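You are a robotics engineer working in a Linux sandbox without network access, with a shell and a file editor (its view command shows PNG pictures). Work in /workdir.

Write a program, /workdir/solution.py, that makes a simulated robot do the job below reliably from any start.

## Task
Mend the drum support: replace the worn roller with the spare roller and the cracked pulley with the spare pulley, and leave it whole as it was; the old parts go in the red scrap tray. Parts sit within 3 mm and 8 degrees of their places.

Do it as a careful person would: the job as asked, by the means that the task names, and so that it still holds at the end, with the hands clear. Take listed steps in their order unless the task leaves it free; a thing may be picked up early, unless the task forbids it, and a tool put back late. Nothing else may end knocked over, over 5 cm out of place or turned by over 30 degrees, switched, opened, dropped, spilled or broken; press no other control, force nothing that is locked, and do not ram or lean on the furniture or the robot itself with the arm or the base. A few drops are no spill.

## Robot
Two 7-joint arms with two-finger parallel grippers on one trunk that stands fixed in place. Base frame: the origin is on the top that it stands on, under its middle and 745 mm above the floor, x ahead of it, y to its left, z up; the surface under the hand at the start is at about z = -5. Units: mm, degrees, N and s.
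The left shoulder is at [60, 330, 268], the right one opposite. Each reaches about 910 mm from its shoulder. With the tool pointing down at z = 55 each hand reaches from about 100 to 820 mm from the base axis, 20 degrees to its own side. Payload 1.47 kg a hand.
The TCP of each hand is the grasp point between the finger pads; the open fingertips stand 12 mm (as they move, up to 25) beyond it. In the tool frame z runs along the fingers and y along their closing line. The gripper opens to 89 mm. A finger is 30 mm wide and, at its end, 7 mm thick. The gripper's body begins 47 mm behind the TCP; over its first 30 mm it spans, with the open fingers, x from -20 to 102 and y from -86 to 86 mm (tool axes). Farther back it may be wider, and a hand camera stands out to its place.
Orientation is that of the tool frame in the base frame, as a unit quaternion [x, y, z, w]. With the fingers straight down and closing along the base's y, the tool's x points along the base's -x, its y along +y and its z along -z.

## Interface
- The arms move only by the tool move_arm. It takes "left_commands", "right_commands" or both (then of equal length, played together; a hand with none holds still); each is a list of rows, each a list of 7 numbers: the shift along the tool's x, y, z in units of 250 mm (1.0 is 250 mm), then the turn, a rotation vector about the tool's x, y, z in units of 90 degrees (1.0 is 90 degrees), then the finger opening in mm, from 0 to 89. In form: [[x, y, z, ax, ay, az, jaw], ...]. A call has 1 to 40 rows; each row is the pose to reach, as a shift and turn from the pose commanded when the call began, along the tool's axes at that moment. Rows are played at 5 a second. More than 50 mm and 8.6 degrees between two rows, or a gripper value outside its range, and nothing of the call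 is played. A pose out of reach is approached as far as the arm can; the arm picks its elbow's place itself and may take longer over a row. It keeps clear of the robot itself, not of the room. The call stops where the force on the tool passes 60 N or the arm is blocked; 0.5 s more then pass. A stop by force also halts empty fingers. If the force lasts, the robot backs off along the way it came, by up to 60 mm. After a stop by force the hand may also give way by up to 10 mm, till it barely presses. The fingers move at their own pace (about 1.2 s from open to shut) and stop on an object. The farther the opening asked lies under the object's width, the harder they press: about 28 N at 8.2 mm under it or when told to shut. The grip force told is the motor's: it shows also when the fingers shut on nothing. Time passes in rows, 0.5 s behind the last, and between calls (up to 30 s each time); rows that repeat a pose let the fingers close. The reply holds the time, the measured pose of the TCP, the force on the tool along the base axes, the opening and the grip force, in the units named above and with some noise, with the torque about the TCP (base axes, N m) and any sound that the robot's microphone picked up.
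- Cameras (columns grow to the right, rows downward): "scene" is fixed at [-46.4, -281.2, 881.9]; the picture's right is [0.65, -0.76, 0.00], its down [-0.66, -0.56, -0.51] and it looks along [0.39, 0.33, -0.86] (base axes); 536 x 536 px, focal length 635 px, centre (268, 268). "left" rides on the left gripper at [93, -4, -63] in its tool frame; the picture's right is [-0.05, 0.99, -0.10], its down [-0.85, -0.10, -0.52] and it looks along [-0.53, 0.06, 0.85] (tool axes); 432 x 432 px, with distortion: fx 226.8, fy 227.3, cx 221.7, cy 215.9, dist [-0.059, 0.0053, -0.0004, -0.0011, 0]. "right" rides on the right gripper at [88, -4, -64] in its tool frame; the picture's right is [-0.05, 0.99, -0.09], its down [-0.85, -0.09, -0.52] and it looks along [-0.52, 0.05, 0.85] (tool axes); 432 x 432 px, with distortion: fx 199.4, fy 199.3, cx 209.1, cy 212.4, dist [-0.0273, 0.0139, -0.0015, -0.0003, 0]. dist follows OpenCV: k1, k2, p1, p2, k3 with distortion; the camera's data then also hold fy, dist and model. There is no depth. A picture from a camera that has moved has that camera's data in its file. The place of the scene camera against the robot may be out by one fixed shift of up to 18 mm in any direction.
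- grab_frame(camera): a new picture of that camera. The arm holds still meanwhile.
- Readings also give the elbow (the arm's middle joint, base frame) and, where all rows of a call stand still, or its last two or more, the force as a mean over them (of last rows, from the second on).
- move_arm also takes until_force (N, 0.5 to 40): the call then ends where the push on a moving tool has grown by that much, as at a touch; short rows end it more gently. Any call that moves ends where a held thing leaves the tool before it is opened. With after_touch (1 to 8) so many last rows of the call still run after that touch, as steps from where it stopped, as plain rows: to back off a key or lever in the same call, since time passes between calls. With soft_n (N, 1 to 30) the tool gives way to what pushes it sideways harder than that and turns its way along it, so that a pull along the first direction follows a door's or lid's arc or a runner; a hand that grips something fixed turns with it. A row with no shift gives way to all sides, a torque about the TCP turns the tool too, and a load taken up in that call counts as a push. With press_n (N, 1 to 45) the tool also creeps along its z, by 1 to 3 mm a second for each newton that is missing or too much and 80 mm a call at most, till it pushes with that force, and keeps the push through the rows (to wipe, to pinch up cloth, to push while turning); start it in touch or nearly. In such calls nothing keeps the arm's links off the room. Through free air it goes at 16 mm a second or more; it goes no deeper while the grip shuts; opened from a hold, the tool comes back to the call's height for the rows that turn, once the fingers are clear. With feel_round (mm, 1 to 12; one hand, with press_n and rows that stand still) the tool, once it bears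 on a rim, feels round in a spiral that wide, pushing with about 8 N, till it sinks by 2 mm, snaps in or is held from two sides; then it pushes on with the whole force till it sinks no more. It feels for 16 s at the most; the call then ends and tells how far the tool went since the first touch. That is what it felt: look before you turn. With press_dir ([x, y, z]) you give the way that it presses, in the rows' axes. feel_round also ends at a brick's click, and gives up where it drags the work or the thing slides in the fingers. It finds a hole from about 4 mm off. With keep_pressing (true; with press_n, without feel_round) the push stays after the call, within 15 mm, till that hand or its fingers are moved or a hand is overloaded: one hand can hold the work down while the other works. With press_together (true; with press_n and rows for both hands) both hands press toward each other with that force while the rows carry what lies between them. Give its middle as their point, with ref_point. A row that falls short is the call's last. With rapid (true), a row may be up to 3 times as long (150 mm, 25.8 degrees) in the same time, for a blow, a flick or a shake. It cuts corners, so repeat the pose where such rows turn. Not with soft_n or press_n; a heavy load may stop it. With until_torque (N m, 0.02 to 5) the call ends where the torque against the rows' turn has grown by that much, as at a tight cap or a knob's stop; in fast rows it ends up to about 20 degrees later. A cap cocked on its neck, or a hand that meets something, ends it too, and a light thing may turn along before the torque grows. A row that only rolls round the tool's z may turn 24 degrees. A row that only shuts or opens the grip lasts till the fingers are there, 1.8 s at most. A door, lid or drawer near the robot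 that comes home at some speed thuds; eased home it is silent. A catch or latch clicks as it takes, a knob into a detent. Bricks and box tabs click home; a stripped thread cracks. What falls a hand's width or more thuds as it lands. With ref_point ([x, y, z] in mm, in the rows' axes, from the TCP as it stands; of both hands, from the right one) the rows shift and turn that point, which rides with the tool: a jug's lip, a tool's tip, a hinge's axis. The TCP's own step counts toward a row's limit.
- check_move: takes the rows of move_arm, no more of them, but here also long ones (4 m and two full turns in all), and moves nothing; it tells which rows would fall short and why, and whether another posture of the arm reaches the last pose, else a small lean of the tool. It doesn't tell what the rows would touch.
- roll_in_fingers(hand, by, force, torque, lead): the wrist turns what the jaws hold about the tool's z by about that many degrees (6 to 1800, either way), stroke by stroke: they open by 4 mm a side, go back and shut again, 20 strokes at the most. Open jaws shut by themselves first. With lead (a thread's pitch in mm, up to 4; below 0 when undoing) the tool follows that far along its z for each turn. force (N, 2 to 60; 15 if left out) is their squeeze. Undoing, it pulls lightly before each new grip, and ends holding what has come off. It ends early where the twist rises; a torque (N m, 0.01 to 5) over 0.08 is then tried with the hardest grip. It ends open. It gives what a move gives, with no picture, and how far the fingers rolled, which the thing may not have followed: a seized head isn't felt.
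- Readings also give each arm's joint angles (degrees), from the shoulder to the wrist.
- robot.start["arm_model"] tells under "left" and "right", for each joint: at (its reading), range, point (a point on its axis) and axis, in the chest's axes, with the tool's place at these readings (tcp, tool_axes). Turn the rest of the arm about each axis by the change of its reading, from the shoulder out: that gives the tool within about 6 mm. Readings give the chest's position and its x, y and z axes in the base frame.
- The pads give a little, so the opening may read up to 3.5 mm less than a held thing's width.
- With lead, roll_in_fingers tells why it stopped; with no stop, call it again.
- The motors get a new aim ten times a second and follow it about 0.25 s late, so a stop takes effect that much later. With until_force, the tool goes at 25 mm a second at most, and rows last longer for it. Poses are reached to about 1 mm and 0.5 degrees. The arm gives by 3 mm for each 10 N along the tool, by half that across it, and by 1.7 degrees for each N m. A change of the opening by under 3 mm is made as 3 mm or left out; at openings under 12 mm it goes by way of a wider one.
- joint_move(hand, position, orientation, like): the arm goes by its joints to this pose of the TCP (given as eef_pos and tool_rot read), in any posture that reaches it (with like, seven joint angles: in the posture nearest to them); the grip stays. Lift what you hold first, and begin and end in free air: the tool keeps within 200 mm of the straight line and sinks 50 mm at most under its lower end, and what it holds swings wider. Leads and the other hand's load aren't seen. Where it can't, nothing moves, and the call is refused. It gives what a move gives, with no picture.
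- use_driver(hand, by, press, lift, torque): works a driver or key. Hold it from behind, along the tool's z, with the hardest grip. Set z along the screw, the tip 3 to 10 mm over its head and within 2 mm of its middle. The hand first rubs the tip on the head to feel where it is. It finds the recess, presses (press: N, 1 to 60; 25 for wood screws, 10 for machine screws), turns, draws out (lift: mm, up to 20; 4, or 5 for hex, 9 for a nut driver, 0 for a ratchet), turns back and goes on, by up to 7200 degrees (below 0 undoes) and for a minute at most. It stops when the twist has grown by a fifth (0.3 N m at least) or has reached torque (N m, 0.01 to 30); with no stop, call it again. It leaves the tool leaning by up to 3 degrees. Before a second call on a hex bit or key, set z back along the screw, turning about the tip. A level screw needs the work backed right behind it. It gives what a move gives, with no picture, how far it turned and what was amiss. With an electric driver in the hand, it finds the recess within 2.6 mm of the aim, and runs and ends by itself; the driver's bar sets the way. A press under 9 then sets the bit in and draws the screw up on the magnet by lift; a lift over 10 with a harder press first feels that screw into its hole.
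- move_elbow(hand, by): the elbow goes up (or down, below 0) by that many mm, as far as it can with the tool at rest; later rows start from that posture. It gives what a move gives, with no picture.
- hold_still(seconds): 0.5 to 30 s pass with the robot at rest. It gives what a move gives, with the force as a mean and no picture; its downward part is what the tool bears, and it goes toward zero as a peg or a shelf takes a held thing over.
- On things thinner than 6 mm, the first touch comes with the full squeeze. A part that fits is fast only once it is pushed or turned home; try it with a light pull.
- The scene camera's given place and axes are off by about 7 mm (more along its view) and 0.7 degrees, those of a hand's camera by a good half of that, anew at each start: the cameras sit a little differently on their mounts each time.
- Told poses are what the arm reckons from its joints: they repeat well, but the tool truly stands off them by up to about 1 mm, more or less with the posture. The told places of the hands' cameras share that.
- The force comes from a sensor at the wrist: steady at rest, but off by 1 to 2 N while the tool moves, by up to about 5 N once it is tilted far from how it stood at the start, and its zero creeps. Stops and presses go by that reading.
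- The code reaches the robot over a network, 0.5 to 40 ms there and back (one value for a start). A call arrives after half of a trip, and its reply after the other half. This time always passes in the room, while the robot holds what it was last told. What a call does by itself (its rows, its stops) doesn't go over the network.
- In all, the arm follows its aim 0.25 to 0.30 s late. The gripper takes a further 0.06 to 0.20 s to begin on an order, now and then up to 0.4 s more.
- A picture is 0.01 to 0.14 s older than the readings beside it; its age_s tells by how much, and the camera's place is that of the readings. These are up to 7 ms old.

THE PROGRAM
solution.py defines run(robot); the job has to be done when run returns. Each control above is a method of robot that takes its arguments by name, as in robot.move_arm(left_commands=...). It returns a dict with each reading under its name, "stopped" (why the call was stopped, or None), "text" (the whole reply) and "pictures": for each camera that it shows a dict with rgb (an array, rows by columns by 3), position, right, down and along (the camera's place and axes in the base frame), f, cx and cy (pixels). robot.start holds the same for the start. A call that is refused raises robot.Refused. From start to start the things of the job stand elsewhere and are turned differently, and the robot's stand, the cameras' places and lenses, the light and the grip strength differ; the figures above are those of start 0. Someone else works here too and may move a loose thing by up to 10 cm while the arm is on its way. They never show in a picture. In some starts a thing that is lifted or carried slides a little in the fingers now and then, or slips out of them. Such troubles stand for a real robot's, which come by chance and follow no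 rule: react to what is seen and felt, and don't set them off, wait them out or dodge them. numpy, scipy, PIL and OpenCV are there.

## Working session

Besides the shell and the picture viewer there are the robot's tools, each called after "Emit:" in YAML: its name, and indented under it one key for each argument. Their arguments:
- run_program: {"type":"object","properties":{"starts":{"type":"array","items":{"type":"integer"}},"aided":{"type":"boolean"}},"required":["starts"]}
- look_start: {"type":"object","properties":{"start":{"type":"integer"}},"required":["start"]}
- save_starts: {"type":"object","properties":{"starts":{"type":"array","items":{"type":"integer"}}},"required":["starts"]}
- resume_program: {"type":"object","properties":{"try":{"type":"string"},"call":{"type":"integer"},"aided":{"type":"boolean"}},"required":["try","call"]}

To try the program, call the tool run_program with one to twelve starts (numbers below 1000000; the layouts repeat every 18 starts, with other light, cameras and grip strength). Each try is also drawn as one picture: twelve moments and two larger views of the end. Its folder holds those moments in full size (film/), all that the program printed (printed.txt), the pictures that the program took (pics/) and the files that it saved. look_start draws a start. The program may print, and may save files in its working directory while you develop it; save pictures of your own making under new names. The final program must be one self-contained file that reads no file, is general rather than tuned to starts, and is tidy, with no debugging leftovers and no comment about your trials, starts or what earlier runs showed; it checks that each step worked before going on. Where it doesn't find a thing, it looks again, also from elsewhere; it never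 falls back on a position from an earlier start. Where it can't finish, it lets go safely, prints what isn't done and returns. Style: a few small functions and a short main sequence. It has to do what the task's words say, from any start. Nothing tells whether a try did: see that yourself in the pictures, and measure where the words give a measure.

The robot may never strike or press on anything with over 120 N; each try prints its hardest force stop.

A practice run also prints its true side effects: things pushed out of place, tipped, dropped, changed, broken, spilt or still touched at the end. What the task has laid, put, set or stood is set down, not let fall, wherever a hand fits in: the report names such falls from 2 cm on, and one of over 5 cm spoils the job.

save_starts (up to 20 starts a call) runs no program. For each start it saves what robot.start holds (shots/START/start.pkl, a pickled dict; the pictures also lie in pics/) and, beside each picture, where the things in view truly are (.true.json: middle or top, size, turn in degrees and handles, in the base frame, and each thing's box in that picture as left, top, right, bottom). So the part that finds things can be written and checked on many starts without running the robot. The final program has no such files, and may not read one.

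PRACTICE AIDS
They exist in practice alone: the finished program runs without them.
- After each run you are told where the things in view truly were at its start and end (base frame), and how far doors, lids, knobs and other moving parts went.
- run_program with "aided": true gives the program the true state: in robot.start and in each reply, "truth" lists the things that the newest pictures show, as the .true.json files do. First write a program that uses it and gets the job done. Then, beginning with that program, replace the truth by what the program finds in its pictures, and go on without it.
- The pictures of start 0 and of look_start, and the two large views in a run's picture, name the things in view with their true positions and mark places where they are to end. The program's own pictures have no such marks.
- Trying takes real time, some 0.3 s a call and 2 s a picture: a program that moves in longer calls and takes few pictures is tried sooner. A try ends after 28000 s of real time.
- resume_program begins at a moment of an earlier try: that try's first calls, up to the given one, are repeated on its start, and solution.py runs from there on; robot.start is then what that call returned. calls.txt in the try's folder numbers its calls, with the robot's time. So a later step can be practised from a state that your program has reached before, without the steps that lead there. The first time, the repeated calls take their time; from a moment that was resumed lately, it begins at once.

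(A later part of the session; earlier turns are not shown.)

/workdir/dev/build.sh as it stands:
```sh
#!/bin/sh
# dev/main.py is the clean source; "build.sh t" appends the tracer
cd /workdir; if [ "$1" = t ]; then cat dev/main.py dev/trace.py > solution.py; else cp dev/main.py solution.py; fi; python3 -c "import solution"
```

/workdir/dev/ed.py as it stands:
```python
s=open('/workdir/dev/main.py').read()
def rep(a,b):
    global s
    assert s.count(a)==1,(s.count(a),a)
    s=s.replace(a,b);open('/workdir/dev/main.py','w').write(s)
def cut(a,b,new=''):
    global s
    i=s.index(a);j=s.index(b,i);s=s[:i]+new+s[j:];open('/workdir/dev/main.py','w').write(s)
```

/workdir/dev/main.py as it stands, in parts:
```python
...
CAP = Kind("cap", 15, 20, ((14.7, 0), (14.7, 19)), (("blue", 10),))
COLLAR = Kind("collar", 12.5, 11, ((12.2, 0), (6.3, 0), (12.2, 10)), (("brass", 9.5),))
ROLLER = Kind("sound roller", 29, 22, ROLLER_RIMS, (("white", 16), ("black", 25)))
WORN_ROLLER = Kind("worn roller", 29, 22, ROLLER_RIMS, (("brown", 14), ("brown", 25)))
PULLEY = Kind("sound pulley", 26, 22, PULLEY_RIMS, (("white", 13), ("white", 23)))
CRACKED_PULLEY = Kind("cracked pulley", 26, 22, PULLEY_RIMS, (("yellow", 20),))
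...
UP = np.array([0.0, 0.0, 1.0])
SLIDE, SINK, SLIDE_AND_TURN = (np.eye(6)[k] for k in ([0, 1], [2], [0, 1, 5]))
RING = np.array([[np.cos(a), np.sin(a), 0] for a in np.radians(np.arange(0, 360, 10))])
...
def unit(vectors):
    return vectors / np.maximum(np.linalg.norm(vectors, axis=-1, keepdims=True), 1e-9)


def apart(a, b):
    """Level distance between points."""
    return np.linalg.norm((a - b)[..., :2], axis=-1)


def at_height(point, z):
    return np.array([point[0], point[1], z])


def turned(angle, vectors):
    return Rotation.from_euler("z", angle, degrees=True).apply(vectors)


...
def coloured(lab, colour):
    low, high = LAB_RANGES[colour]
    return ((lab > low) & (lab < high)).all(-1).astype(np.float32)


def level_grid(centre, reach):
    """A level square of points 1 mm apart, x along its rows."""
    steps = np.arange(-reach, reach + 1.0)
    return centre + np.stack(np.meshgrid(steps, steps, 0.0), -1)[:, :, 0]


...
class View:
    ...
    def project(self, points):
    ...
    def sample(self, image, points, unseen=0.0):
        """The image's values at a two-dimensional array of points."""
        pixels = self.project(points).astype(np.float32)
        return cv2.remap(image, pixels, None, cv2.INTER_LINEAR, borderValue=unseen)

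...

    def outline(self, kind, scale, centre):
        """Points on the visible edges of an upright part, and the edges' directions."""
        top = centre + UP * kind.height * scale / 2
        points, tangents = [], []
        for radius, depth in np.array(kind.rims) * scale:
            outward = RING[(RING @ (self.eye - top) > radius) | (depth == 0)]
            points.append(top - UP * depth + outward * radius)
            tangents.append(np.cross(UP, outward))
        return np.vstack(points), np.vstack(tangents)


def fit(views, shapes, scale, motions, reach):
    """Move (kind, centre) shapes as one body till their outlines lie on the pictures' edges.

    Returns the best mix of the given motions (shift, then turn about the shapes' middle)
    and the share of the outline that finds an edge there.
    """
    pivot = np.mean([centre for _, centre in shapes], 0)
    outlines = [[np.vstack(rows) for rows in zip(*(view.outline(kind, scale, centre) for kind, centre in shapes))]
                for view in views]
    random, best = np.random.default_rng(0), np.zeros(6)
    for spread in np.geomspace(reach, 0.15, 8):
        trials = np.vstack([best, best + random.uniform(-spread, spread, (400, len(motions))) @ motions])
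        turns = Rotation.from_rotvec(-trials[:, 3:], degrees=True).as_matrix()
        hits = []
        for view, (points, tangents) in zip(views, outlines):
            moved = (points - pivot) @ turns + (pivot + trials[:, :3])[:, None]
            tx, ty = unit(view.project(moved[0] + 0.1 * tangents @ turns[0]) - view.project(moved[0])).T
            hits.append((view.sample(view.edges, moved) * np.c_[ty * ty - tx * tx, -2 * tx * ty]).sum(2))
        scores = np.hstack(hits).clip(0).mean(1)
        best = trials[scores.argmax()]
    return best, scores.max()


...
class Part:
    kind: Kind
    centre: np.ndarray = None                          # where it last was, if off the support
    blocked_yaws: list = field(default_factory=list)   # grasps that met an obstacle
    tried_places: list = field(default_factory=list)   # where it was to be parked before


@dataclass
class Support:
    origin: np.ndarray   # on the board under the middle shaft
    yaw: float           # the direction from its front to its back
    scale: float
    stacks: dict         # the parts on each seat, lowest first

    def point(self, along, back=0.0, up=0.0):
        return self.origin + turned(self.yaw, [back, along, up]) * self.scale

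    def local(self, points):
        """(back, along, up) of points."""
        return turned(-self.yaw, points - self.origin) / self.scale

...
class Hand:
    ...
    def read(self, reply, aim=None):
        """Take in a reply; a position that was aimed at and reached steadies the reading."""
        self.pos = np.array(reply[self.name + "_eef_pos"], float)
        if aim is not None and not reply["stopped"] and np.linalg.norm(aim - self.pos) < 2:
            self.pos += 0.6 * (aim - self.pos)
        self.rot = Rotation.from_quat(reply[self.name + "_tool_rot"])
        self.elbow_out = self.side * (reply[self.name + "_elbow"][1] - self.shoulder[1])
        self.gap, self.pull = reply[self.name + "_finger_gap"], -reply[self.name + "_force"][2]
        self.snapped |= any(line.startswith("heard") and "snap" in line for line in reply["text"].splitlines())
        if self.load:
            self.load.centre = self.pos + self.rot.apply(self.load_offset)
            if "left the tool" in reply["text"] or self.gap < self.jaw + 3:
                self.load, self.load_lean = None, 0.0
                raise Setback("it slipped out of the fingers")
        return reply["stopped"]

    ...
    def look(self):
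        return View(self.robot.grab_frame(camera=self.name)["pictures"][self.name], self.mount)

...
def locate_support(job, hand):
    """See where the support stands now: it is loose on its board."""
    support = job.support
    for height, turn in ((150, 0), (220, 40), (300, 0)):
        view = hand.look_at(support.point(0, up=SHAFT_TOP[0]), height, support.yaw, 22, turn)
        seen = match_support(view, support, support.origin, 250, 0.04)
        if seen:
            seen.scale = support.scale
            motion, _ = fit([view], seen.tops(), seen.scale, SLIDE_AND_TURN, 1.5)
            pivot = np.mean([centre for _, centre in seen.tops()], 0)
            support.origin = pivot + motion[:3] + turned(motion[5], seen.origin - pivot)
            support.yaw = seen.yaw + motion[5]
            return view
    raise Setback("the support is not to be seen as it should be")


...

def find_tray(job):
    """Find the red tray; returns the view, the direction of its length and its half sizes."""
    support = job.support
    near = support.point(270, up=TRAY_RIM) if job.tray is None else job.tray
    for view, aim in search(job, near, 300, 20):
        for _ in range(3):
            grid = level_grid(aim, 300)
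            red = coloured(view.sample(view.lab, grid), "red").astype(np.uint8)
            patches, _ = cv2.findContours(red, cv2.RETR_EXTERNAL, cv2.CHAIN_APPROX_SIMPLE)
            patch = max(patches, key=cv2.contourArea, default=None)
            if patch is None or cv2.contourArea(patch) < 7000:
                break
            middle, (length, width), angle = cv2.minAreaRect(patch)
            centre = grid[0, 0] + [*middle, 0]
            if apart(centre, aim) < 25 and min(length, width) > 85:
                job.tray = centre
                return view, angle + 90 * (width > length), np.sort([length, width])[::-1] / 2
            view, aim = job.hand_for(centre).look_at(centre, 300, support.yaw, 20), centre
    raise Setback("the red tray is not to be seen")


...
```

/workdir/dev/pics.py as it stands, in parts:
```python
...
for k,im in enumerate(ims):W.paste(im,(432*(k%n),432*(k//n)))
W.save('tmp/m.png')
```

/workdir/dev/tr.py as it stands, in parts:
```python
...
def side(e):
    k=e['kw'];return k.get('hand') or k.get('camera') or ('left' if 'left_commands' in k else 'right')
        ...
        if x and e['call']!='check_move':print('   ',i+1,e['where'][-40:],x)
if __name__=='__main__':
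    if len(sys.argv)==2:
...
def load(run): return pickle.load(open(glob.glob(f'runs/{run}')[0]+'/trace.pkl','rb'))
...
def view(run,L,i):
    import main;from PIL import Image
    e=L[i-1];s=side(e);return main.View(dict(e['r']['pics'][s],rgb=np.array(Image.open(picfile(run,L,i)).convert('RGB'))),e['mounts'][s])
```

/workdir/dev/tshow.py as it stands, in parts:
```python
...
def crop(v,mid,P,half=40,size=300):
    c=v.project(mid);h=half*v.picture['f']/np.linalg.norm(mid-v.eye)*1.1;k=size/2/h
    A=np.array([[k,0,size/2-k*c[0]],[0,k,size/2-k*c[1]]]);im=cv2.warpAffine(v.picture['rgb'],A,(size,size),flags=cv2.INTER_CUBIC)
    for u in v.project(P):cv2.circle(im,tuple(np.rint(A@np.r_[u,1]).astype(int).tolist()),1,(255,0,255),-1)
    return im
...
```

Emit:
run_program:
  starts: [27,30,32,34,35,24]
  aided: true

```text
start 27: the program ran to its end; ended at 334 s after 277 calls; force stops 0; side effects: dr clip2 was dropped, not set down; picture: runs/018_start27/film.png
truly, at the start (base frame, mm): spare roller middle [443.0, -208.0, 19.0], turned 69.0 degrees; support roller middle [391.0, -83.0, 39.0], turned -81.0 degrees; spare pulley middle [513.0, -316.0, 19.0], turned -148.0 degrees; thrust collar middle [362.0, 104.0, 55.0], turned -81.0 degrees; thrust collar middle [391.0, -83.0, 55.0], turned -81.0 degrees; retaining cap middle [362.0, 104.0, 70.0], turned -81.0 degrees; retaining cap middle [391.0, -83.0, 70.0], turned -81.0 degrees; retaining cap middle [376.0, 11.0, 60.0], turned -81.0 degrees; worn roller middle [362.0, 104.0, 39.0], turned -81.0 degrees; cracked pulley middle [376.0, 11.0, 39.0], turned -81.0 degrees; scrap top [331.0, 298.0, 12.0], turned 175.0 degrees; leaflet middle [659.0, 189.0, 132.0], turned -81.0 degrees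; drum support middle [382.0, 12.0, 41.0], turned -81.0 degrees; red scrap tray middle [331.0, 298.0, 23.0], turned 175.0 degrees; roller kit board middle [380.0, 11.0, 10.0], turned -81.0 degrees
truly, at the end (base frame, mm): spare roller middle [291.0, 81.0, 38.0], turned 47.0 degrees; support roller middle [391.0, -83.0, 39.0], turned -81.0 degrees; spare pulley middle [314.0, -184.0, 33.0], turned 68.0 degrees; thrust collar middle [310.0, 53.0, 19.0], turned 130.0 degrees; thrust collar middle [391.0, -83.0, 55.0], turned -81.0 degrees; retaining cap middle [287.0, 74.0, 18.0], turned 55.0 degrees; retaining cap middle [391.0, -83.0, 70.0], turned -81.0 degrees; retaining cap middle [316.0, -9.0, 18.0], turned 38.0 degrees; worn roller middle [324.0, 190.0, 19.0], turned -69.0 degrees; cracked pulley middle [264.0, 3.0, 19.0], turned -48.0 degrees; scrap top [331.0, 298.0, 12.0], turned 175.0 degrees; red scrap tray middle [331.0, 298.0, 23.0], turned 175.0 degrees; drum support middle [382.0, 12.0, 41.0], turned -81.0 degrees; roller kit board middle [380.0, 11.0, 10.0], turned -81.0 degrees; leaflet middle [659.0, 189.0, 132.0], turned -81.0 degrees
retaining cap -62 [-78.  82.  10.] 180
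thrust collar -62 [-63.  55.  11.] 90
worn roller 0 [-25. 197.  11.] 0
retaining cap -62 [-66. -11.  10.] 180
cracked pulley -62 [-119.   11.   11.] 0
spare roller 0 [-78.  88.  31.] 177
spare pulley -62 [ -98. -194.   26.] 90

start 30: the program ran to its end; ended at 322 s after 273 calls; force stops 0; side effects: dr worn was dropped, not set down; dr clip2 was dropped, not set down; picture: runs/018_start30/film.png
truly, at the start (base frame, mm): spare roller middle [288.0, -221.0, 19.0], turned -68.0 degrees; support roller middle [337.0, -80.0, 40.0], turned -92.0 degrees; spare pulley middle [321.0, -319.0, 19.0], turned 92.0 degrees; thrust collar middle [342.0, 109.0, 55.0], turned -92.0 degrees; thrust collar middle [337.0, -80.0, 55.0], turned -92.0 degrees; retaining cap middle [342.0, 109.0, 70.0], turned -92.0 degrees; retaining cap middle [337.0, -80.0, 70.0], turned -92.0 degrees; retaining cap middle [340.0, 14.0, 60.0], turned -92.0 degrees; worn roller middle [342.0, 109.0, 40.0], turned -92.0 degrees; cracked pulley middle [340.0, 14.0, 40.0], turned -92.0 degrees; scrap top [365.0, 304.0, 12.0], turned -11.0 degrees; drum support middle [345.0, 14.0, 42.0], turned -92.0 degrees; leaflet middle [617.0, 83.0, 133.0], turned -90.0 degrees; roller kit board middle [332.0, 15.0, 10.0], turned -92.0 degrees; red scrap tray middle [365.0, 304.0, 23.0], turned -11.0 degrees
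truly, at the end (base frame, mm): spare roller middle [323.0, -31.0, 46.0], turned 37.0 degrees; support roller middle [337.0, -81.0, 40.0], turned -91.0 degrees; spare pulley middle [308.0, 21.0, 42.0], turned -4.0 degrees; thrust collar middle [353.0, 201.0, 14.0], turned -51.0 degrees; thrust collar middle [337.0, -81.0, 55.0], turned -91.0 degrees; retaining cap middle [283.0, 181.0, 23.0], turned -65.0 degrees; retaining cap middle [337.0, -80.0, 70.0], turned -91.0 degrees; retaining cap middle [277.0, 20.0, 18.0], turned 21.0 degrees; worn roller middle [293.0, 69.0, 29.0], turned -78.0 degrees; cracked pulley middle [245.0, 55.0, 29.0], turned -110.0 degrees; scrap top [365.0, 304.0, 12.0], turned -11.0 degrees; drum support middle [345.0, 14.0, 42.0], turned -91.0 degrees; roller kit board middle [332.0, 15.0, 10.0], turned -92.0 degrees; red scrap tray middle [365.0, 304.0, 23.0], turned -11.0 degrees; leaflet middle [617.0, 83.0, 133.0], turned -90.0 degrees; hose seal box middle [616.0, -577.0, 34.0], turned -147.0 degrees
retaining cap -62 [-64. 175.  15.] 90
thrust collar 0 [  9. 198.   6.] 0
worn roller 0 [-50.  55.  22.] 24
retaining cap -62 [-65.   3.  10.] 180
cracked pulley -62 [-101.   40.   22.] 28
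spare roller 0 [-16. -49.  40.] 35
spare pulley 0 [-33.   6.  36.] 152

start 32: the program ran to its end; ended at 332 s after 277 calls; force stops 0; side effects: dr idler on the floor; dr clip2 on the floor; dr worn was dropped, not set down; dr clip0 was dropped, not set down; picture: runs/018_start32/film.png
truly, at the start (base frame, mm): spare roller middle [406.0, -284.0, 11.0], turned 106.0 degrees; support roller middle [345.0, -76.0, 33.0], turned -93.0 degrees; spare pulley middle [313.0, -218.0, 11.0], turned 100.0 degrees; thrust collar middle [354.0, 123.0, 49.0], turned -93.0 degrees; thrust collar middle [345.0, -76.0, 49.0], turned -93.0 degrees; retaining cap middle [354.0, 123.0, 65.0], turned -93.0 degrees; retaining cap middle [345.0, -76.0, 65.0], turned -93.0 degrees; retaining cap middle [350.0, 23.0, 54.0], turned -93.0 degrees; worn roller middle [354.0, 123.0, 33.0], turned -93.0 degrees; cracked pulley middle [350.0, 23.0, 33.0], turned -93.0 degrees; scrap top [394.0, 290.0, 4.0], turned -90.0 degrees; drum support middle [356.0, 23.0, 34.0], turned -93.0 degrees; roller kit board middle [354.0, 23.0, 1.0], turned -93.0 degrees; red scrap tray middle [394.0, 290.0, 16.0], turned -90.0 degrees; leaflet middle [642.0, -40.0, 123.0], turned -91.0 degrees
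truly, at the end (base frame, mm): 
retaining cap -62 [-72.  -9.  11.] 180
thrust collar 0 [-68.  71.  12.] 90
worn roller 0 [-83. 114.  30.] 90
retaining cap -62 [-114.   17.   16.] 90
cracked pulley 0 [ 6. 37. 26.] 0
spare roller 0 [-66.  42.  28.] 41
spare pulley lost

start 34: the program ran to its end; ended at 302 s after 253 calls; force stops 0; side effects: dr collar0 was dropped, not set down; picture: runs/018_start34/film.png
truly, at the start (base frame, mm): spare roller middle [518.0, -230.0, 13.0], turned -42.0 degrees; support roller middle [381.0, -83.0, 34.0], turned -79.0 degrees; spare pulley middle [421.0, -384.0, 13.0], turned 92.0 degrees; thrust collar middle [345.0, 107.0, 50.0], turned -79.0 degrees; thrust collar middle [381.0, -83.0, 50.0], turned -79.0 degrees; retaining cap middle [345.0, 107.0, 66.0], turned -79.0 degrees; retaining cap middle [381.0, -83.0, 66.0], turned -79.0 degrees; retaining cap middle [363.0, 12.0, 55.0], turned -79.0 degrees; worn roller middle [345.0, 107.0, 34.0], turned -79.0 degrees; cracked pulley middle [363.0, 12.0, 34.0], turned -79.0 degrees; scrap top [375.0, 287.0, 6.0], turned 99.0 degrees; drum support middle [369.0, 13.0, 36.0], turned -79.0 degrees; red scrap tray middle [375.0, 287.0, 16.0], turned 99.0 degrees; roller kit board middle [389.0, 17.0, 4.0], turned -80.0 degrees; leaflet middle [679.0, 108.0, 126.0], turned -78.0 degrees
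truly, at the end (base frame, mm): spare roller middle [306.0, -90.0, 31.0], turned 54.0 degrees; support roller middle [381.0, -83.0, 34.0], turned -79.0 degrees; spare pulley middle [360.0, -330.0, 13.0], turned 159.0 degrees; thrust collar middle [304.0, 129.0, 21.0], turned -43.0 degrees; thrust collar middle [381.0, -83.0, 50.0], turned -79.0 degrees; retaining cap middle [296.0, 58.0, 12.0], turned -26.0 degrees; retaining cap middle [381.0, -83.0, 66.0], turned -79.0 degrees; retaining cap middle [294.0, 22.0, 12.0], turned 75.0 degrees; worn roller middle [-50.0, 149.0, 22.0], turned 0.0 degrees; cracked pulley middle [258.0, 18.0, 23.0], turned -26.0 degrees; scrap top [375.0, 287.0, 6.0], turned 99.0 degrees; red scrap tray middle [375.0, 287.0, 16.0], turned 99.0 degrees; drum support middle [369.0, 13.0, 36.0], turned -79.0 degrees; roller kit board middle [389.0, 17.0, 4.0], turned -80.0 degrees; leaflet middle [679.0, 108.0, 126.0], turned -78.0 degrees
retaining cap -62 [-59.  61.   9.] 180
thrust collar 0 [-39. 133.  18.] 0
worn roller -62 [-394.  220.   19.] 90
retaining cap -62 [-69.  24.   9.] 180
cracked pulley -62 [-105.   27.   20.] 26
spare roller -62 [-77. -92.  29.] 90
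spare pulley it slipped out of the fingers

start 35: the program ran to its end; ended at 340 s after 280 calls; force stops 0; side effects: dr collar0 was dropped, not set down; picture: runs/018_start35/film.png
truly, at the start (base frame, mm): spare roller middle [447.0, -233.0, 16.0], turned 100.0 degrees; support roller middle [373.0, -91.0, 37.0], turned -80.0 degrees; spare pulley middle [366.0, -368.0, 16.0], turned 160.0 degrees; thrust collar middle [338.0, 99.0, 53.0], turned -80.0 degrees; thrust collar middle [373.0, -91.0, 53.0], turned -80.0 degrees; retaining cap middle [338.0, 99.0, 69.0], turned -80.0 degrees; retaining cap middle [373.0, -91.0, 69.0], turned -80.0 degrees; retaining cap middle [355.0, 4.0, 58.0], turned -80.0 degrees; worn roller middle [338.0, 99.0, 37.0], turned -80.0 degrees; cracked pulley middle [355.0, 4.0, 37.0], turned -80.0 degrees; scrap top [328.0, 315.0, 9.0], turned 98.0 degrees; drum support middle [361.0, 5.0, 39.0], turned -80.0 degrees; roller kit board middle [346.0, 16.0, 7.0], turned -85.0 degrees; leaflet middle [649.0, 29.0, 129.0], turned -84.0 degrees; red scrap tray middle [328.0, 315.0, 20.0], turned 98.0 degrees
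truly, at the end (base frame, mm): spare roller middle [310.0, -155.0, 33.0], turned -129.0 degrees; support roller middle [373.0, -91.0, 37.0], turned -79.0 degrees; spare pulley middle [381.0, -21.0, 29.0], turned 132.0 degrees; thrust collar middle [282.0, 28.0, 10.0], turned -71.0 degrees; retaining cap middle [278.0, 119.0, 20.0], turned -55.0 degrees; retaining cap middle [373.0, -91.0, 69.0], turned -80.0 degrees; retaining cap middle [302.0, -49.0, 20.0], turned 88.0 degrees; worn roller middle [269.0, -20.0, 16.0], turned -48.0 degrees; cracked pulley middle [214.0, -3.0, 16.0], turned 127.0 degrees; scrap top [328.0, 315.0, 9.0], turned 98.0 degrees; drum support middle [361.0, 5.0, 39.0], turned -80.0 degrees; roller kit board middle [346.0, 16.0, 7.0], turned -85.0 degrees; leaflet middle [649.0, 29.0, 129.0], turned -84.0 degrees; red scrap tray middle [328.0, 315.0, 20.0], turned 98.0 degrees; hose seal box middle [731.0, -466.0, 33.0], turned -21.0 degrees
retaining cap -62 [-61. 136.  15.] 90
thrust collar -62 [-70.  38.   5.] 180
worn roller -62 [-92.  -8.  11.] 0
retaining cap -62 [-64. -44.  15.] 90
cracked pulley -62 [-144.   20.   11.] 180
spare roller -62 [ -76. -153.   29.] 90
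spare pulley 0 [ 22. -30.  25.] 180

start 24: the program ran to its end; ended at 328 s after 269 calls; force stops 0; side effects: none; picture: runs/018_start24/film.png
truly, at the start (base frame, mm): spare roller middle [476.0, -339.0, 18.0], turned 74.0 degrees; support roller middle [349.0, -163.0, 40.0], turned -98.0 degrees; spare pulley middle [368.0, -478.0, 18.0], turned -137.0 degrees; thrust collar middle [375.0, 34.0, 56.0], turned -98.0 degrees; thrust collar middle [349.0, -163.0, 56.0], turned -98.0 degrees; retaining cap middle [375.0, 34.0, 72.0], turned -98.0 degrees; retaining cap middle [349.0, -163.0, 72.0], turned -98.0 degrees; retaining cap middle [362.0, -64.0, 61.0], turned -98.0 degrees; worn roller middle [375.0, 34.0, 40.0], turned -98.0 degrees; cracked pulley middle [362.0, -64.0, 40.0], turned -98.0 degrees; scrap top [422.0, 237.0, 11.0], turned 163.0 degrees; leaflet middle [680.0, 11.0, 131.0], turned -92.0 degrees; drum support middle [368.0, -65.0, 42.0], turned -98.0 degrees; roller kit board middle [387.0, -75.0, 8.0], turned -93.0 degrees; red scrap tray middle [422.0, 237.0, 23.0], turned 163.0 degrees
truly, at the end (base frame, mm): spare roller middle [239.0, -163.0, 18.0], turned -160.0 degrees; support roller middle [349.0, -163.0, 40.0], turned -98.0 degrees; spare pulley middle [392.0, -1.0, 32.0], turned -12.0 degrees; thrust collar middle [298.0, -114.0, 18.0], turned 149.0 degrees; thrust collar middle [349.0, -163.0, 56.0], turned -98.0 degrees; retaining cap middle [307.0, 45.0, 17.0], turned 56.0 degrees; retaining cap middle [349.0, -163.0, 72.0], turned -98.0 degrees; retaining cap middle [291.0, 20.0, 25.0], turned 15.0 degrees; worn roller middle [330.0, -10.0, 32.0], turned -85.0 degrees; cracked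 pulley middle [362.0, -64.0, 40.0], turned -98.0 degrees; scrap top [422.0, 237.0, 11.0], turned 163.0 degrees; drum support middle [368.0, -65.0, 42.0], turned -98.0 degrees; roller kit board middle [387.0, -75.0, 8.0], turned -93.0 degrees; red scrap tray middle [422.0, 237.0, 23.0], turned 163.0 degrees; leaflet middle [680.0, 11.0, 131.0], turned -92.0 degrees
retaining cap -62 [-71.  98.  10.] 180
thrust collar -62 [-59. -58.  11.] 90
worn roller 0 [-40.  50.  25.] 0
retaining cap -62 [-81.  75.  18.] 128
cracked pulley the fingers met something on their way down
spare roller -62 [-111. -114.   11.] 0
spare pulley 0 [22. 66. 25.] 0
```

```bash
cd /workdir && dev/build.sh t && cat > dev/drops.py <<'E'
import sys; sys.path[:0]=['dev']
from tr import *
from main import *
K={'retaining cap':CAP,'thrust collar':COLLAR,'worn roller':WORN_ROLLER,'cracked pulley':CRACKED_PULLEY,'spare roller':ROLLER,'spare pulley':PULLEY}
def drops():
    """(run,L,name,truth,[call of wide, 200, hover views])"""
    for run in sorted(r[5:] for r in glob.glob('runs/018*')):
        L=load(run);lines=[l for l in open(f'runs/{run}/printed.txt').read().split('\n') if '[' in l]
        I=[i+1 for i,e in enumerate(L) if e['call']=='grab_frame' and e['where'].split('>')[-1]=='look' and not any(w in e['where'] for w in('take','survey','find_tray'))]
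        hov=[i for i in I if 'look_at' not in L[i-1]['where']]
        for h in hov:
            k=I.index(h);calls=I[k-2:k+1];e=L[h-1];S=Support(*e['sup'],{})
            p=np.array(L[h-2]['r'][side(e)+'_eef_pos'])
            t=min([t for t in L[calls[1]-1]['r']['truth'] if t['name'] in K],key=lambda t:apart(np.array(t['centre']),p))
            yield run,L,t['name'],t,calls
if __name__=='__main__':
    from PIL import Image,ImageDraw
    ims=[]
    for run,L,name,t,calls in drops():
        if name=='retaining cap' or 10<t['tilt']<170:
            for i in calls[1:]:
                v=view(run,L,i);u=v.project(np.array(t['centre']));r=45*v.picture['f']/np.linalg.norm(v.eye-t['centre'])*(.65 if K[name].radius<20 else 1)
                im=Image.fromarray(v.picture['rgb']).crop((int(u[0]-r),int(u[1]-r),int(u[0]+r),int(u[1]+r))).resize((150,150),Image.BICUBIC)
                ImageDraw.Draw(im).text((2,2),f"{run[9:]} {i} t{t['tilt']}",fill='white');ims.append(im)
    W=Image.new('RGB',(1500,150*-(-len(ims)//10)))
    for k,im in enumerate(ims):W.paste(im,(150*(k%10),150*(k//10)))
    W.save('tmp/m.png')
E
python3 dev/drops.py
```

```text
(no output)
```

View /workdir/tmp/m.png

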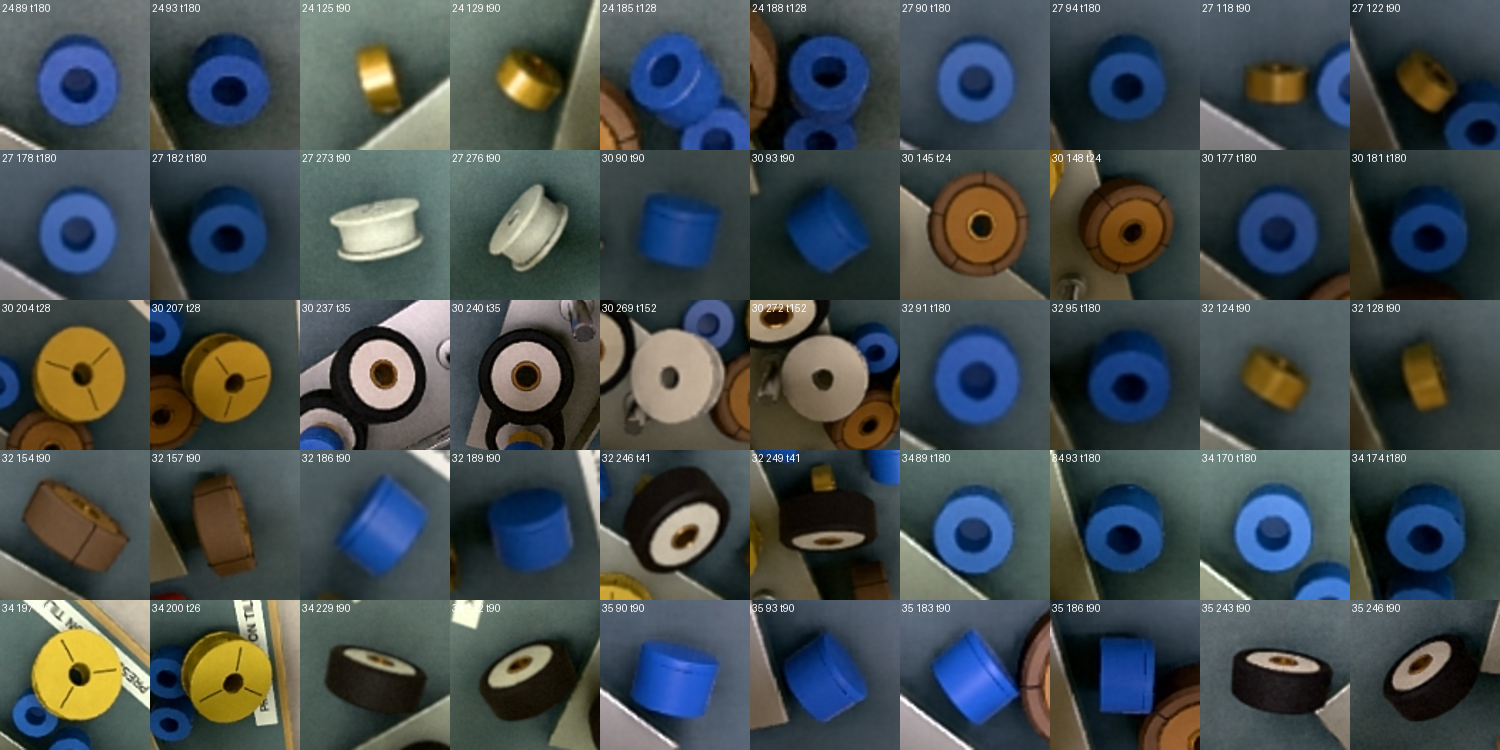

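```bash
cd /workdir && cp dev/main.py dev/main_017.py && cat > tmp/e.py <<'E'
import sys; sys.path[:0]=['dev']
from ed import *
rep('''SLIDE, SINK, SLIDE_AND_TURN = (np.eye(6)[k] for k in ([0, 1], [2], [0, 1, 5]))''',
    '''SLIDE, SINK, TIP, TURN = np.split(np.eye(6), [2, 3, 5])   # motions: a shift, then a turn''')
rep('''seen.scale, SLIDE_AND_TURN, 1.5)''','''seen.scale, [*SLIDE, *TURN], 1.5)''')
cut('''    def outline(self''','''def fit(''','''    def patches(self, kind, scale, near, reach):
        """Places round a point that show a part's outer colour over about its size, best first."""
        grid, size = level_grid(near, reach), kind.radius * scale
        mask = coloured(self.sample(self.lab, grid, unseen=(-9, 0, 0)), kind.colours[-1][0])
        score = cv2.GaussianBlur(mask, (0, 0), 0.65 * size) - cv2.GaussianBlur(mask, (0, 0), 1.3 * size)
        peaks = (score > 0.08) & (score == cv2.dilate(score, np.ones((21, 21))))
        return grid[peaks][np.argsort(-score[peaks])]

    def outline(self, kind, scale, centre, axis):
        """Points on the visible rims of a part, and the rims' directions there."""
        axis = axis if axis @ (self.eye - centre) > 0 else -axis
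        face = centre + axis * kind.height * scale / 2
        ring = Rotation.align_vectors([axis], [UP])[0].apply(RING)
        points, tangents = [], []
        for radius, depth in np.array(kind.rims) * scale:
            outward = ring[(ring @ (self.eye - face) > radius) | (depth == 0)]
            points.append(face - axis * depth + outward * radius)
            tangents.append(np.cross(axis, outward))
        return np.vstack(points), np.vstack(tangents)


''')
rep('''def fit(views, shapes, scale, motions, reach):''','''def fit(views, shapes, scale, motions, reach, axis=UP):''')
rep('''    outlines = [[np.vstack(rows) for rows in zip(*(view.outline(kind, scale, centre) for kind, centre in shapes))]
                for view in views]
''','''    outlines = [np.hstack([view.outline(kind, scale, centre, axis) for kind, centre in shapes]) for view in views]
''')
rep('''    centre: np.ndarray = None                          # where it last was, if off the support
''','''    centre: np.ndarray = None                          # where it last was, if off the support
    axis: np.ndarray = field(default_factory=UP.copy)  # toward the face that belongs on top
''')
rep('''# where it was to be parked before
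''','''# where it was to be parked before

    def stand(self, scale):
        """How high the centre is above the lowest point."""
        return scale * (self.kind.radius * np.hypot(*self.axis[:2]) + self.kind.height / 2 * abs(self.axis[2]))

    def fitted(self, views, scale, motions, reach):
        """A copy of the part, moved to where it fits some views best, and its score there."""
        motion, score = fit(views, [(self.kind, self.centre)], scale, motions, reach, self.axis)
        axis = Rotation.from_rotvec(motion[3:], degrees=True).apply(self.axis)
        return replace(self, centre=self.centre + motion[:3], axis=axis), score
''')
E
python3 tmp/e.py; python3 -c "import scipy;print(scipy.__version__)"; nproc
cat > dev/ttip.py <<'E'
import sys,time; sys.path[:0]=['dev']
from drops import *
from multiprocessing import Pool
from PIL import Image,ImageDraw
cv2.setNumThreads(1)
AXES=[turned(a,[np.sin(np.radians(t)),0,np.cos(np.radians(t))]) for t,st,en in((20,45,360),(42,24,360),(90,20,180)) for a in range(0,en,st)]
def tipped(v,kind,sc,near):
    ray=unit(near-v.eye);out=[]
    for ax in AXES:
        p=Part(kind,near,ax);p.centre=near+ray/ray[2]*(p.stand(sc)-kind.radius*.8)
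        out.append(p.fitted([v],sc,[*SLIDE*kind.radius/25,*TIP,*TURN,np.r_[ray,0,0,0]],10))
    return max(out,key=lambda o:o[1])
def one(a):
    run,name,t,i=a;L=load(run);v=view(run,L,i);k=K[name];o,yaw,sc=L[i-1]['sup'];c=np.array(t['centre']);t0=time.process_time()
    P=v.patches(k,sc,at_height(c,o[2]+k.radius*.8),240 if v.eye[2]>280 else 80)
    ray=unit(c-v.eye);d=np.linalg.norm(np.cross(P-c,ray),axis=1)
    res=[tipped(v,k,sc,p) for p in P[:4]]
    if not res:return f'{run[9:]} {i} {name} none',None
    j=int(np.argmin(d));p,s=res[j] if j<4 else tipped(v,k,sc,P[j])
    u=v.project(c);r=45*v.picture['f']/np.linalg.norm(v.eye-c)*(.65 if k.radius<20 else 1);b=(int(u[0]-r),int(u[1]-r),int(u[0]+r),int(u[1]+r))
    im=Image.fromarray(v.picture['rgb']).crop(b).resize((130,130),Image.BICUBIC);D=ImageDraw.Draw(im)
    for q in (v.project(v.outline(k,sc,p.centre,p.axis)[0])+.5-b[:2])*130/[b[2]-b[0],b[3]-b[1]]:D.point(tuple(q),fill='red')
    return f"{run[9:]} {i} {name[:10]:10} tilt {t['tilt']:3} rank {j} off {d[j]:.0f} | tilt {np.degrees(np.arccos(abs(p.axis[2]))):.0f} err {p.centre-c} score {s:.2f} others {[round(float(r[1]),2) for n,r in enumerate(res) if n!=j]} {time.process_time()-t0:.0f}s",im
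if __name__=='__main__':
    A=[(run,name,t,i) for run,L,name,t,calls in drops() if 10<t['tilt']<170 for i in calls[:2]]
    R=Pool().map(one,A);ims=[r[1] for r in R if r[1]]
    for r in R:print(r[0])
    W=Image.new('RGB',(1300,130*-(-len(ims)//10)))
    for k,im in enumerate(ims):W.paste(im,(130*(k%10),130*(k//10)))
    W.save('tmp/m.png')
E
OMP_NUM_THREADS=1 OPENBLAS_NUM_THREADS=1 python3 dev/ttip.py
```

```text
1.16.1
2
24 119 thrust col tilt  90 rank 25 off 33 | tilt 52 err [-13.7 -20.6 -11.9] score 0.27 others [0.39, 0.5, 0.58, 0.4] 3s
24 125 thrust col tilt  90 rank 4 off 37 | tilt 63 err [ 40.1 -23.3  -0.9] score 0.52 others [0.58, 0.52, 0.71, 0.77] 3s
24 180 retaining  tilt 128 rank 1 off 5 | tilt 23 err [-0.2 -2.9  1. ] score 0.69 others [0.67] 1s
24 185 retaining  tilt 128 rank 0 off 2 | tilt 48 err [ 2.1  0.6 -1.3] score 0.67 others [0.76] 1s
27 113 thrust col tilt  90 rank 8 off 4 | tilt 28 err [  3.2   4.7 -10.1] score 0.52 others [0.3, 0.73, 0.71, 0.69] 3s
27 118 thrust col tilt  90 rank 0 off 2 | tilt 78 err [ 2.8  2.2 -1.4] score 0.57 others [0.65, 0.78, 0.42] 2s
27 269 spare pull tilt  90 rank 0 off 6 | tilt 90 err [-1.4  1.5  8.7] score 0.47 others [0.27, 0.27, 0.16] 2s
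27 273 spare pull tilt  90 rank 1 off 6 | tilt 81 err [ 3.7 -2.2  1.2] score 0.63 others [0.6, 0.15, 0.72] 2s
30 85 retaining  tilt  90 rank 0 off 1 | tilt 31 err [-0.7 -0.8  4.7] score 0.86 others [0.71] 1s
30 90 retaining  tilt  90 rank 0 off 2 | tilt 89 err [-0.3  0.4  3.3] score 0.66 others [] 0s
30 140 worn rolle tilt  24 rank 7 off 5 | tilt 20 err [  2.6   7.4 -13.8] score 0.71 others [0.75, 0.81, 0.75, 0.68] 4s
30 145 worn rolle tilt  24 rank 0 off 2 | tilt 28 err [ 0.9  0.3 -0.6] score 0.59 others [0.81, 0.77] 2s
30 199 cracked pu tilt  28 rank 0 off 1 | tilt 21 err [-1.8 -0.   3.2] score 0.81 others [] 1s
30 204 cracked pu tilt  28 rank 0 off 2 | tilt 29 err [-0.1  0.4  2.8] score 0.82 others [] 1s
30 233 spare roll tilt  35 rank 8 off 47 | tilt 59 err [ 53.9 -12.7 -10.4] score 0.64 others [0.74, 0.21, 0.77, 0.79] 4s
30 237 spare roll tilt  35 rank 0 off 38 | tilt 85 err [-16.7   0.5  -5.6] score 0.43 others [0.38, 0.3, 0.56] 3s
30 263 spare pull tilt 152 rank 0 off 1 | tilt 26 err [ 0.5 -0.1 -0.8] score 0.71 others [0.71, 0.75, 0.59] 2s
30 269 spare pull tilt 152 rank 0 off 1 | tilt 28 err [0.2 0.3 0.7] score 0.75 others [0.59] 1s
32 118 thrust col tilt  90 rank 0 off 1 | tilt 89 err [ 3.7  0.3 -9.2] score 0.57 others [0.8, 0.58, 0.85] 2s
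32 124 thrust col tilt  90 rank 1 off 0 | tilt 88 err [ 0.3 -0.6  0.7] score 0.52 others [0.78, 0.8, 0.71] 2s
32 149 worn rolle tilt  90 rank 5 off 7 | tilt 80 err [-2.9  5.6 -5.1] score 0.63 others [0.86, 0.83, 0.8, 0.75] 4s
32 154 worn rolle tilt  90 rank 1 off 3 | tilt 81 err [ -0.6   4.  -12.8] score 0.65 others [0.29, 0.82, 0.4] 3s
32 181 retaining  tilt  90 rank 0 off 3 | tilt 16 err [-0.7  2.7 -4.4] score 0.76 others [0.73, 0.67] 1s
32 186 retaining  tilt  90 rank 1 off 2 | tilt 86 err [-1.3  0.6  4.3] score 0.65 others [0.71] 1s
32 241 spare roll tilt  41 rank 2 off 51 | tilt 86 err [-36.3  17.5  -9. ] score 0.44 others [0.7, 0.82, 0.43] 3s
32 246 spare roll tilt  41 rank 0 off 30 | tilt 50 err [-1.3 -3.   0.3] score 0.48 others [0.73] 1s
34 192 cracked pu tilt  26 rank 0 off 1 | tilt 29 err [0.4 0.1 0.7] score 0.80 others [0.47] 1s
34 197 cracked pu tilt  26 rank 0 off 0 | tilt 21 err [-0.6 -0.  -0.4] score 0.79 others [] 1s
34 224 spare roll tilt  90 rank 4 off 34 | tilt 88 err [-19.  -33.5  -5.6] score 0.45 others [0.73, 0.46, 0.8, 0.67] 4s
34 229 spare roll tilt  90 rank 0 off 17 | tilt 78 err [ -1.  -11.2  -0. ] score 0.54 others [0.12] 1s
35 85 retaining  tilt  90 rank 0 off 1 | tilt 24 err [-4.5 -6.2 15.2] score 0.77 others [0.72, 0.52] 1s
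35 90 retaining  tilt  90 rank 0 off 2 | tilt 89 err [ 0.7 -0.6  3.9] score 0.70 others [] 0s
35 177 retaining  tilt  90 rank 1 off 3 | tilt 27 err [-2.3  0.9  8.9] score 0.77 others [0.74, 0.64] 1s
35 183 retaining  tilt  90 rank 0 off 2 | tilt 86 err [-0.2 -3.1  9.6] score 0.65 others [] 0s
35 239 spare roll tilt  90 rank 4 off 63 | tilt 74 err [ 9.7 69.9  7.5] score 0.24 others [0.76, 0.78, 0.78, 0.65] 3s
35 243 spare roll tilt  90 rank 0 off 25 | tilt 75 err [ 3.6 -5.2  4.3] score 0.52 others [0.18, 0.53] 2s
```

```bash
cd /workdir && cat > tmp/a.py <<'E'
import sys,time; sys.path[:0]=['dev']
from drops import *
def patches(self,kind,scale,near,reach,f=1.5,g=.3,k=0):
    size=kind.radius*scale;grid=level_grid(near,reach)[::3,::3]
    lab=self.sample(self.lab,grid,unseen=(-9,0,0))
    mask=np.max([coloured(lab,c) for c,_ in kind.colours],0)
    lab,mask=(cv2.GaussianBlur(x,(0,0),g*size/3) for x in (lab,mask))
    d=np.sort([np.linalg.norm(lab-np.roll(lab,np.round(w[:2]*f*size/3).astype(int),(0,1)),axis=2) for w in RING[::2]],0)[k]
    score=d*(mask>.5)
    peaks=(score>4)&(score==cv2.dilate(score,np.ones((11,11))))
    return grid[peaks][np.argsort(-score[peaks])],np.sort(score[peaks])[::-1]
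for run,L,name,t,calls in drops():
  if 10<t['tilt']<170:
    o=[]
    for i in calls[:2]:
        v=view(run,L,i);k=K[name];S=Support(*L[i-1]['sup'],{});c=np.array(t['centre'])
        for par in((1.5,.3,0),(1.5,.3,2),(1.5,.2,1)):
            P,s=patches(v,k,S.scale,at_height(c,S.origin[2]+k.radius*.8),240 if v.eye[2]>280 else 80,*par)
            m=S.local(P)[:,0]<150 if len(P) else [];P=P[m];s=s[m]
            d=np.linalg.norm(np.cross(P-c,unit(c-v.eye)),axis=1)
            j=int(np.argmin(d)) if len(P) else None
            o.append('r%d d%2.0f s%2.0f'%(j,d[j],s[j]) if j is not None else '-'*10)
        o.append('|')
    print(run[9:],name[:10],t['tilt'],*o,sep='  ')
E
python3 tmp/a.py
```

```text
24  thrust col  90  r0 d 6 s32  r0 d 6 s35  r0 d 4 s38  |  r0 d 2 s40  r0 d 2 s42  r0 d 2 s50  |
24  retaining   128  r2 d 8 s11  r5 d 8 s15  r4 d 8 s12  |  r2 d15 s12  r1 d16 s20  r2 d15 s18  |
27  thrust col  90  r0 d 4 s36  r1 d 4 s39  r0 d 6 s43  |  r0 d 4 s41  r0 d 4 s42  r0 d 4 s51  |
27  spare pull  90  r0 d 5 s39  r0 d 6 s41  r0 d 6 s45  |  r0 d 4 s37  r0 d 6 s39  r0 d 6 s44  |
30  retaining   90  r1 d 3 s31  r2 d 3 s32  r1 d 3 s33  |  r0 d 1 s38  r0 d 1 s39  r0 d 1 s42  |
30  worn rolle  24  r1 d13 s20  r8 d12 s21  r4 d15 s24  |  r0 d11 s22  r0 d11 s24  r1 d13 s28  |
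30  cracked pu  28  r0 d 7 s30  r0 d 3 s37  r0 d11 s34  |  r0 d 8 s31  r0 d 4 s35  r0 d 7 s35  |
30  spare roll  35  r15 d 5 s11  r16 d 2 s15  r9 d10 s20  |  r4 d 4 s12  r5 d 3 s16  r3 d14 s20  |
30  spare pull  152  r0 d 7 s28  r4 d 7 s34  r3 d 7 s35  |  r0 d 5 s23  r0 d 8 s26  r0 d 9 s26  |
32  thrust col  90  r0 d 2 s38  r0 d 2 s39  r0 d 2 s44  |  r0 d 1 s39  r0 d 1 s41  r0 d 1 s46  |
32  worn rolle  90  r2 d 6 s17  r8 d 8 s20  r11 d12 s22  |  r0 d 7 s18  r1 d 4 s20  r0 d 9 s24  |
32  retaining   90  r0 d 2 s41  r0 d 5 s42  r0 d 5 s45  |  r1 d 5 s40  r1 d 5 s42  r1 d 3 s45  |
32  spare roll  41  r3 d18 s19  r40 d11 s12  r38 d13 s12  |  r9 d 7 s10  r8 d11 s13  r7 d13 s20  |
34  cracked pu  26  r0 d12 s43  r0 d10 s45  r0 d12 s44  |  r0 d11 s41  r0 d11 s43  r0 d11 s43  |
34  spare roll  90  r14 d10 s10  r12 d19 s16  r14 d17 s15  |  r0 d11 s14  r1 d12 s18  r0 d17 s19  |
35  retaining   90  r0 d 3 s39  r2 d 2 s40  r0 d 3 s42  |  r0 d 1 s50  r0 d 1 s53  r0 d 3 s56  |
35  retaining   90  r1 d 3 s38  r1 d 3 s39  r1 d 3 s43  |  r0 d 1 s55  r0 d 3 s58  r0 d 3 s61  |
35  spare roll  90  r5 d13 s17  r9 d15 s19  r7 d18 s22  |  r0 d14 s20  r0 d12 s21  r0 d17 s24  |
```

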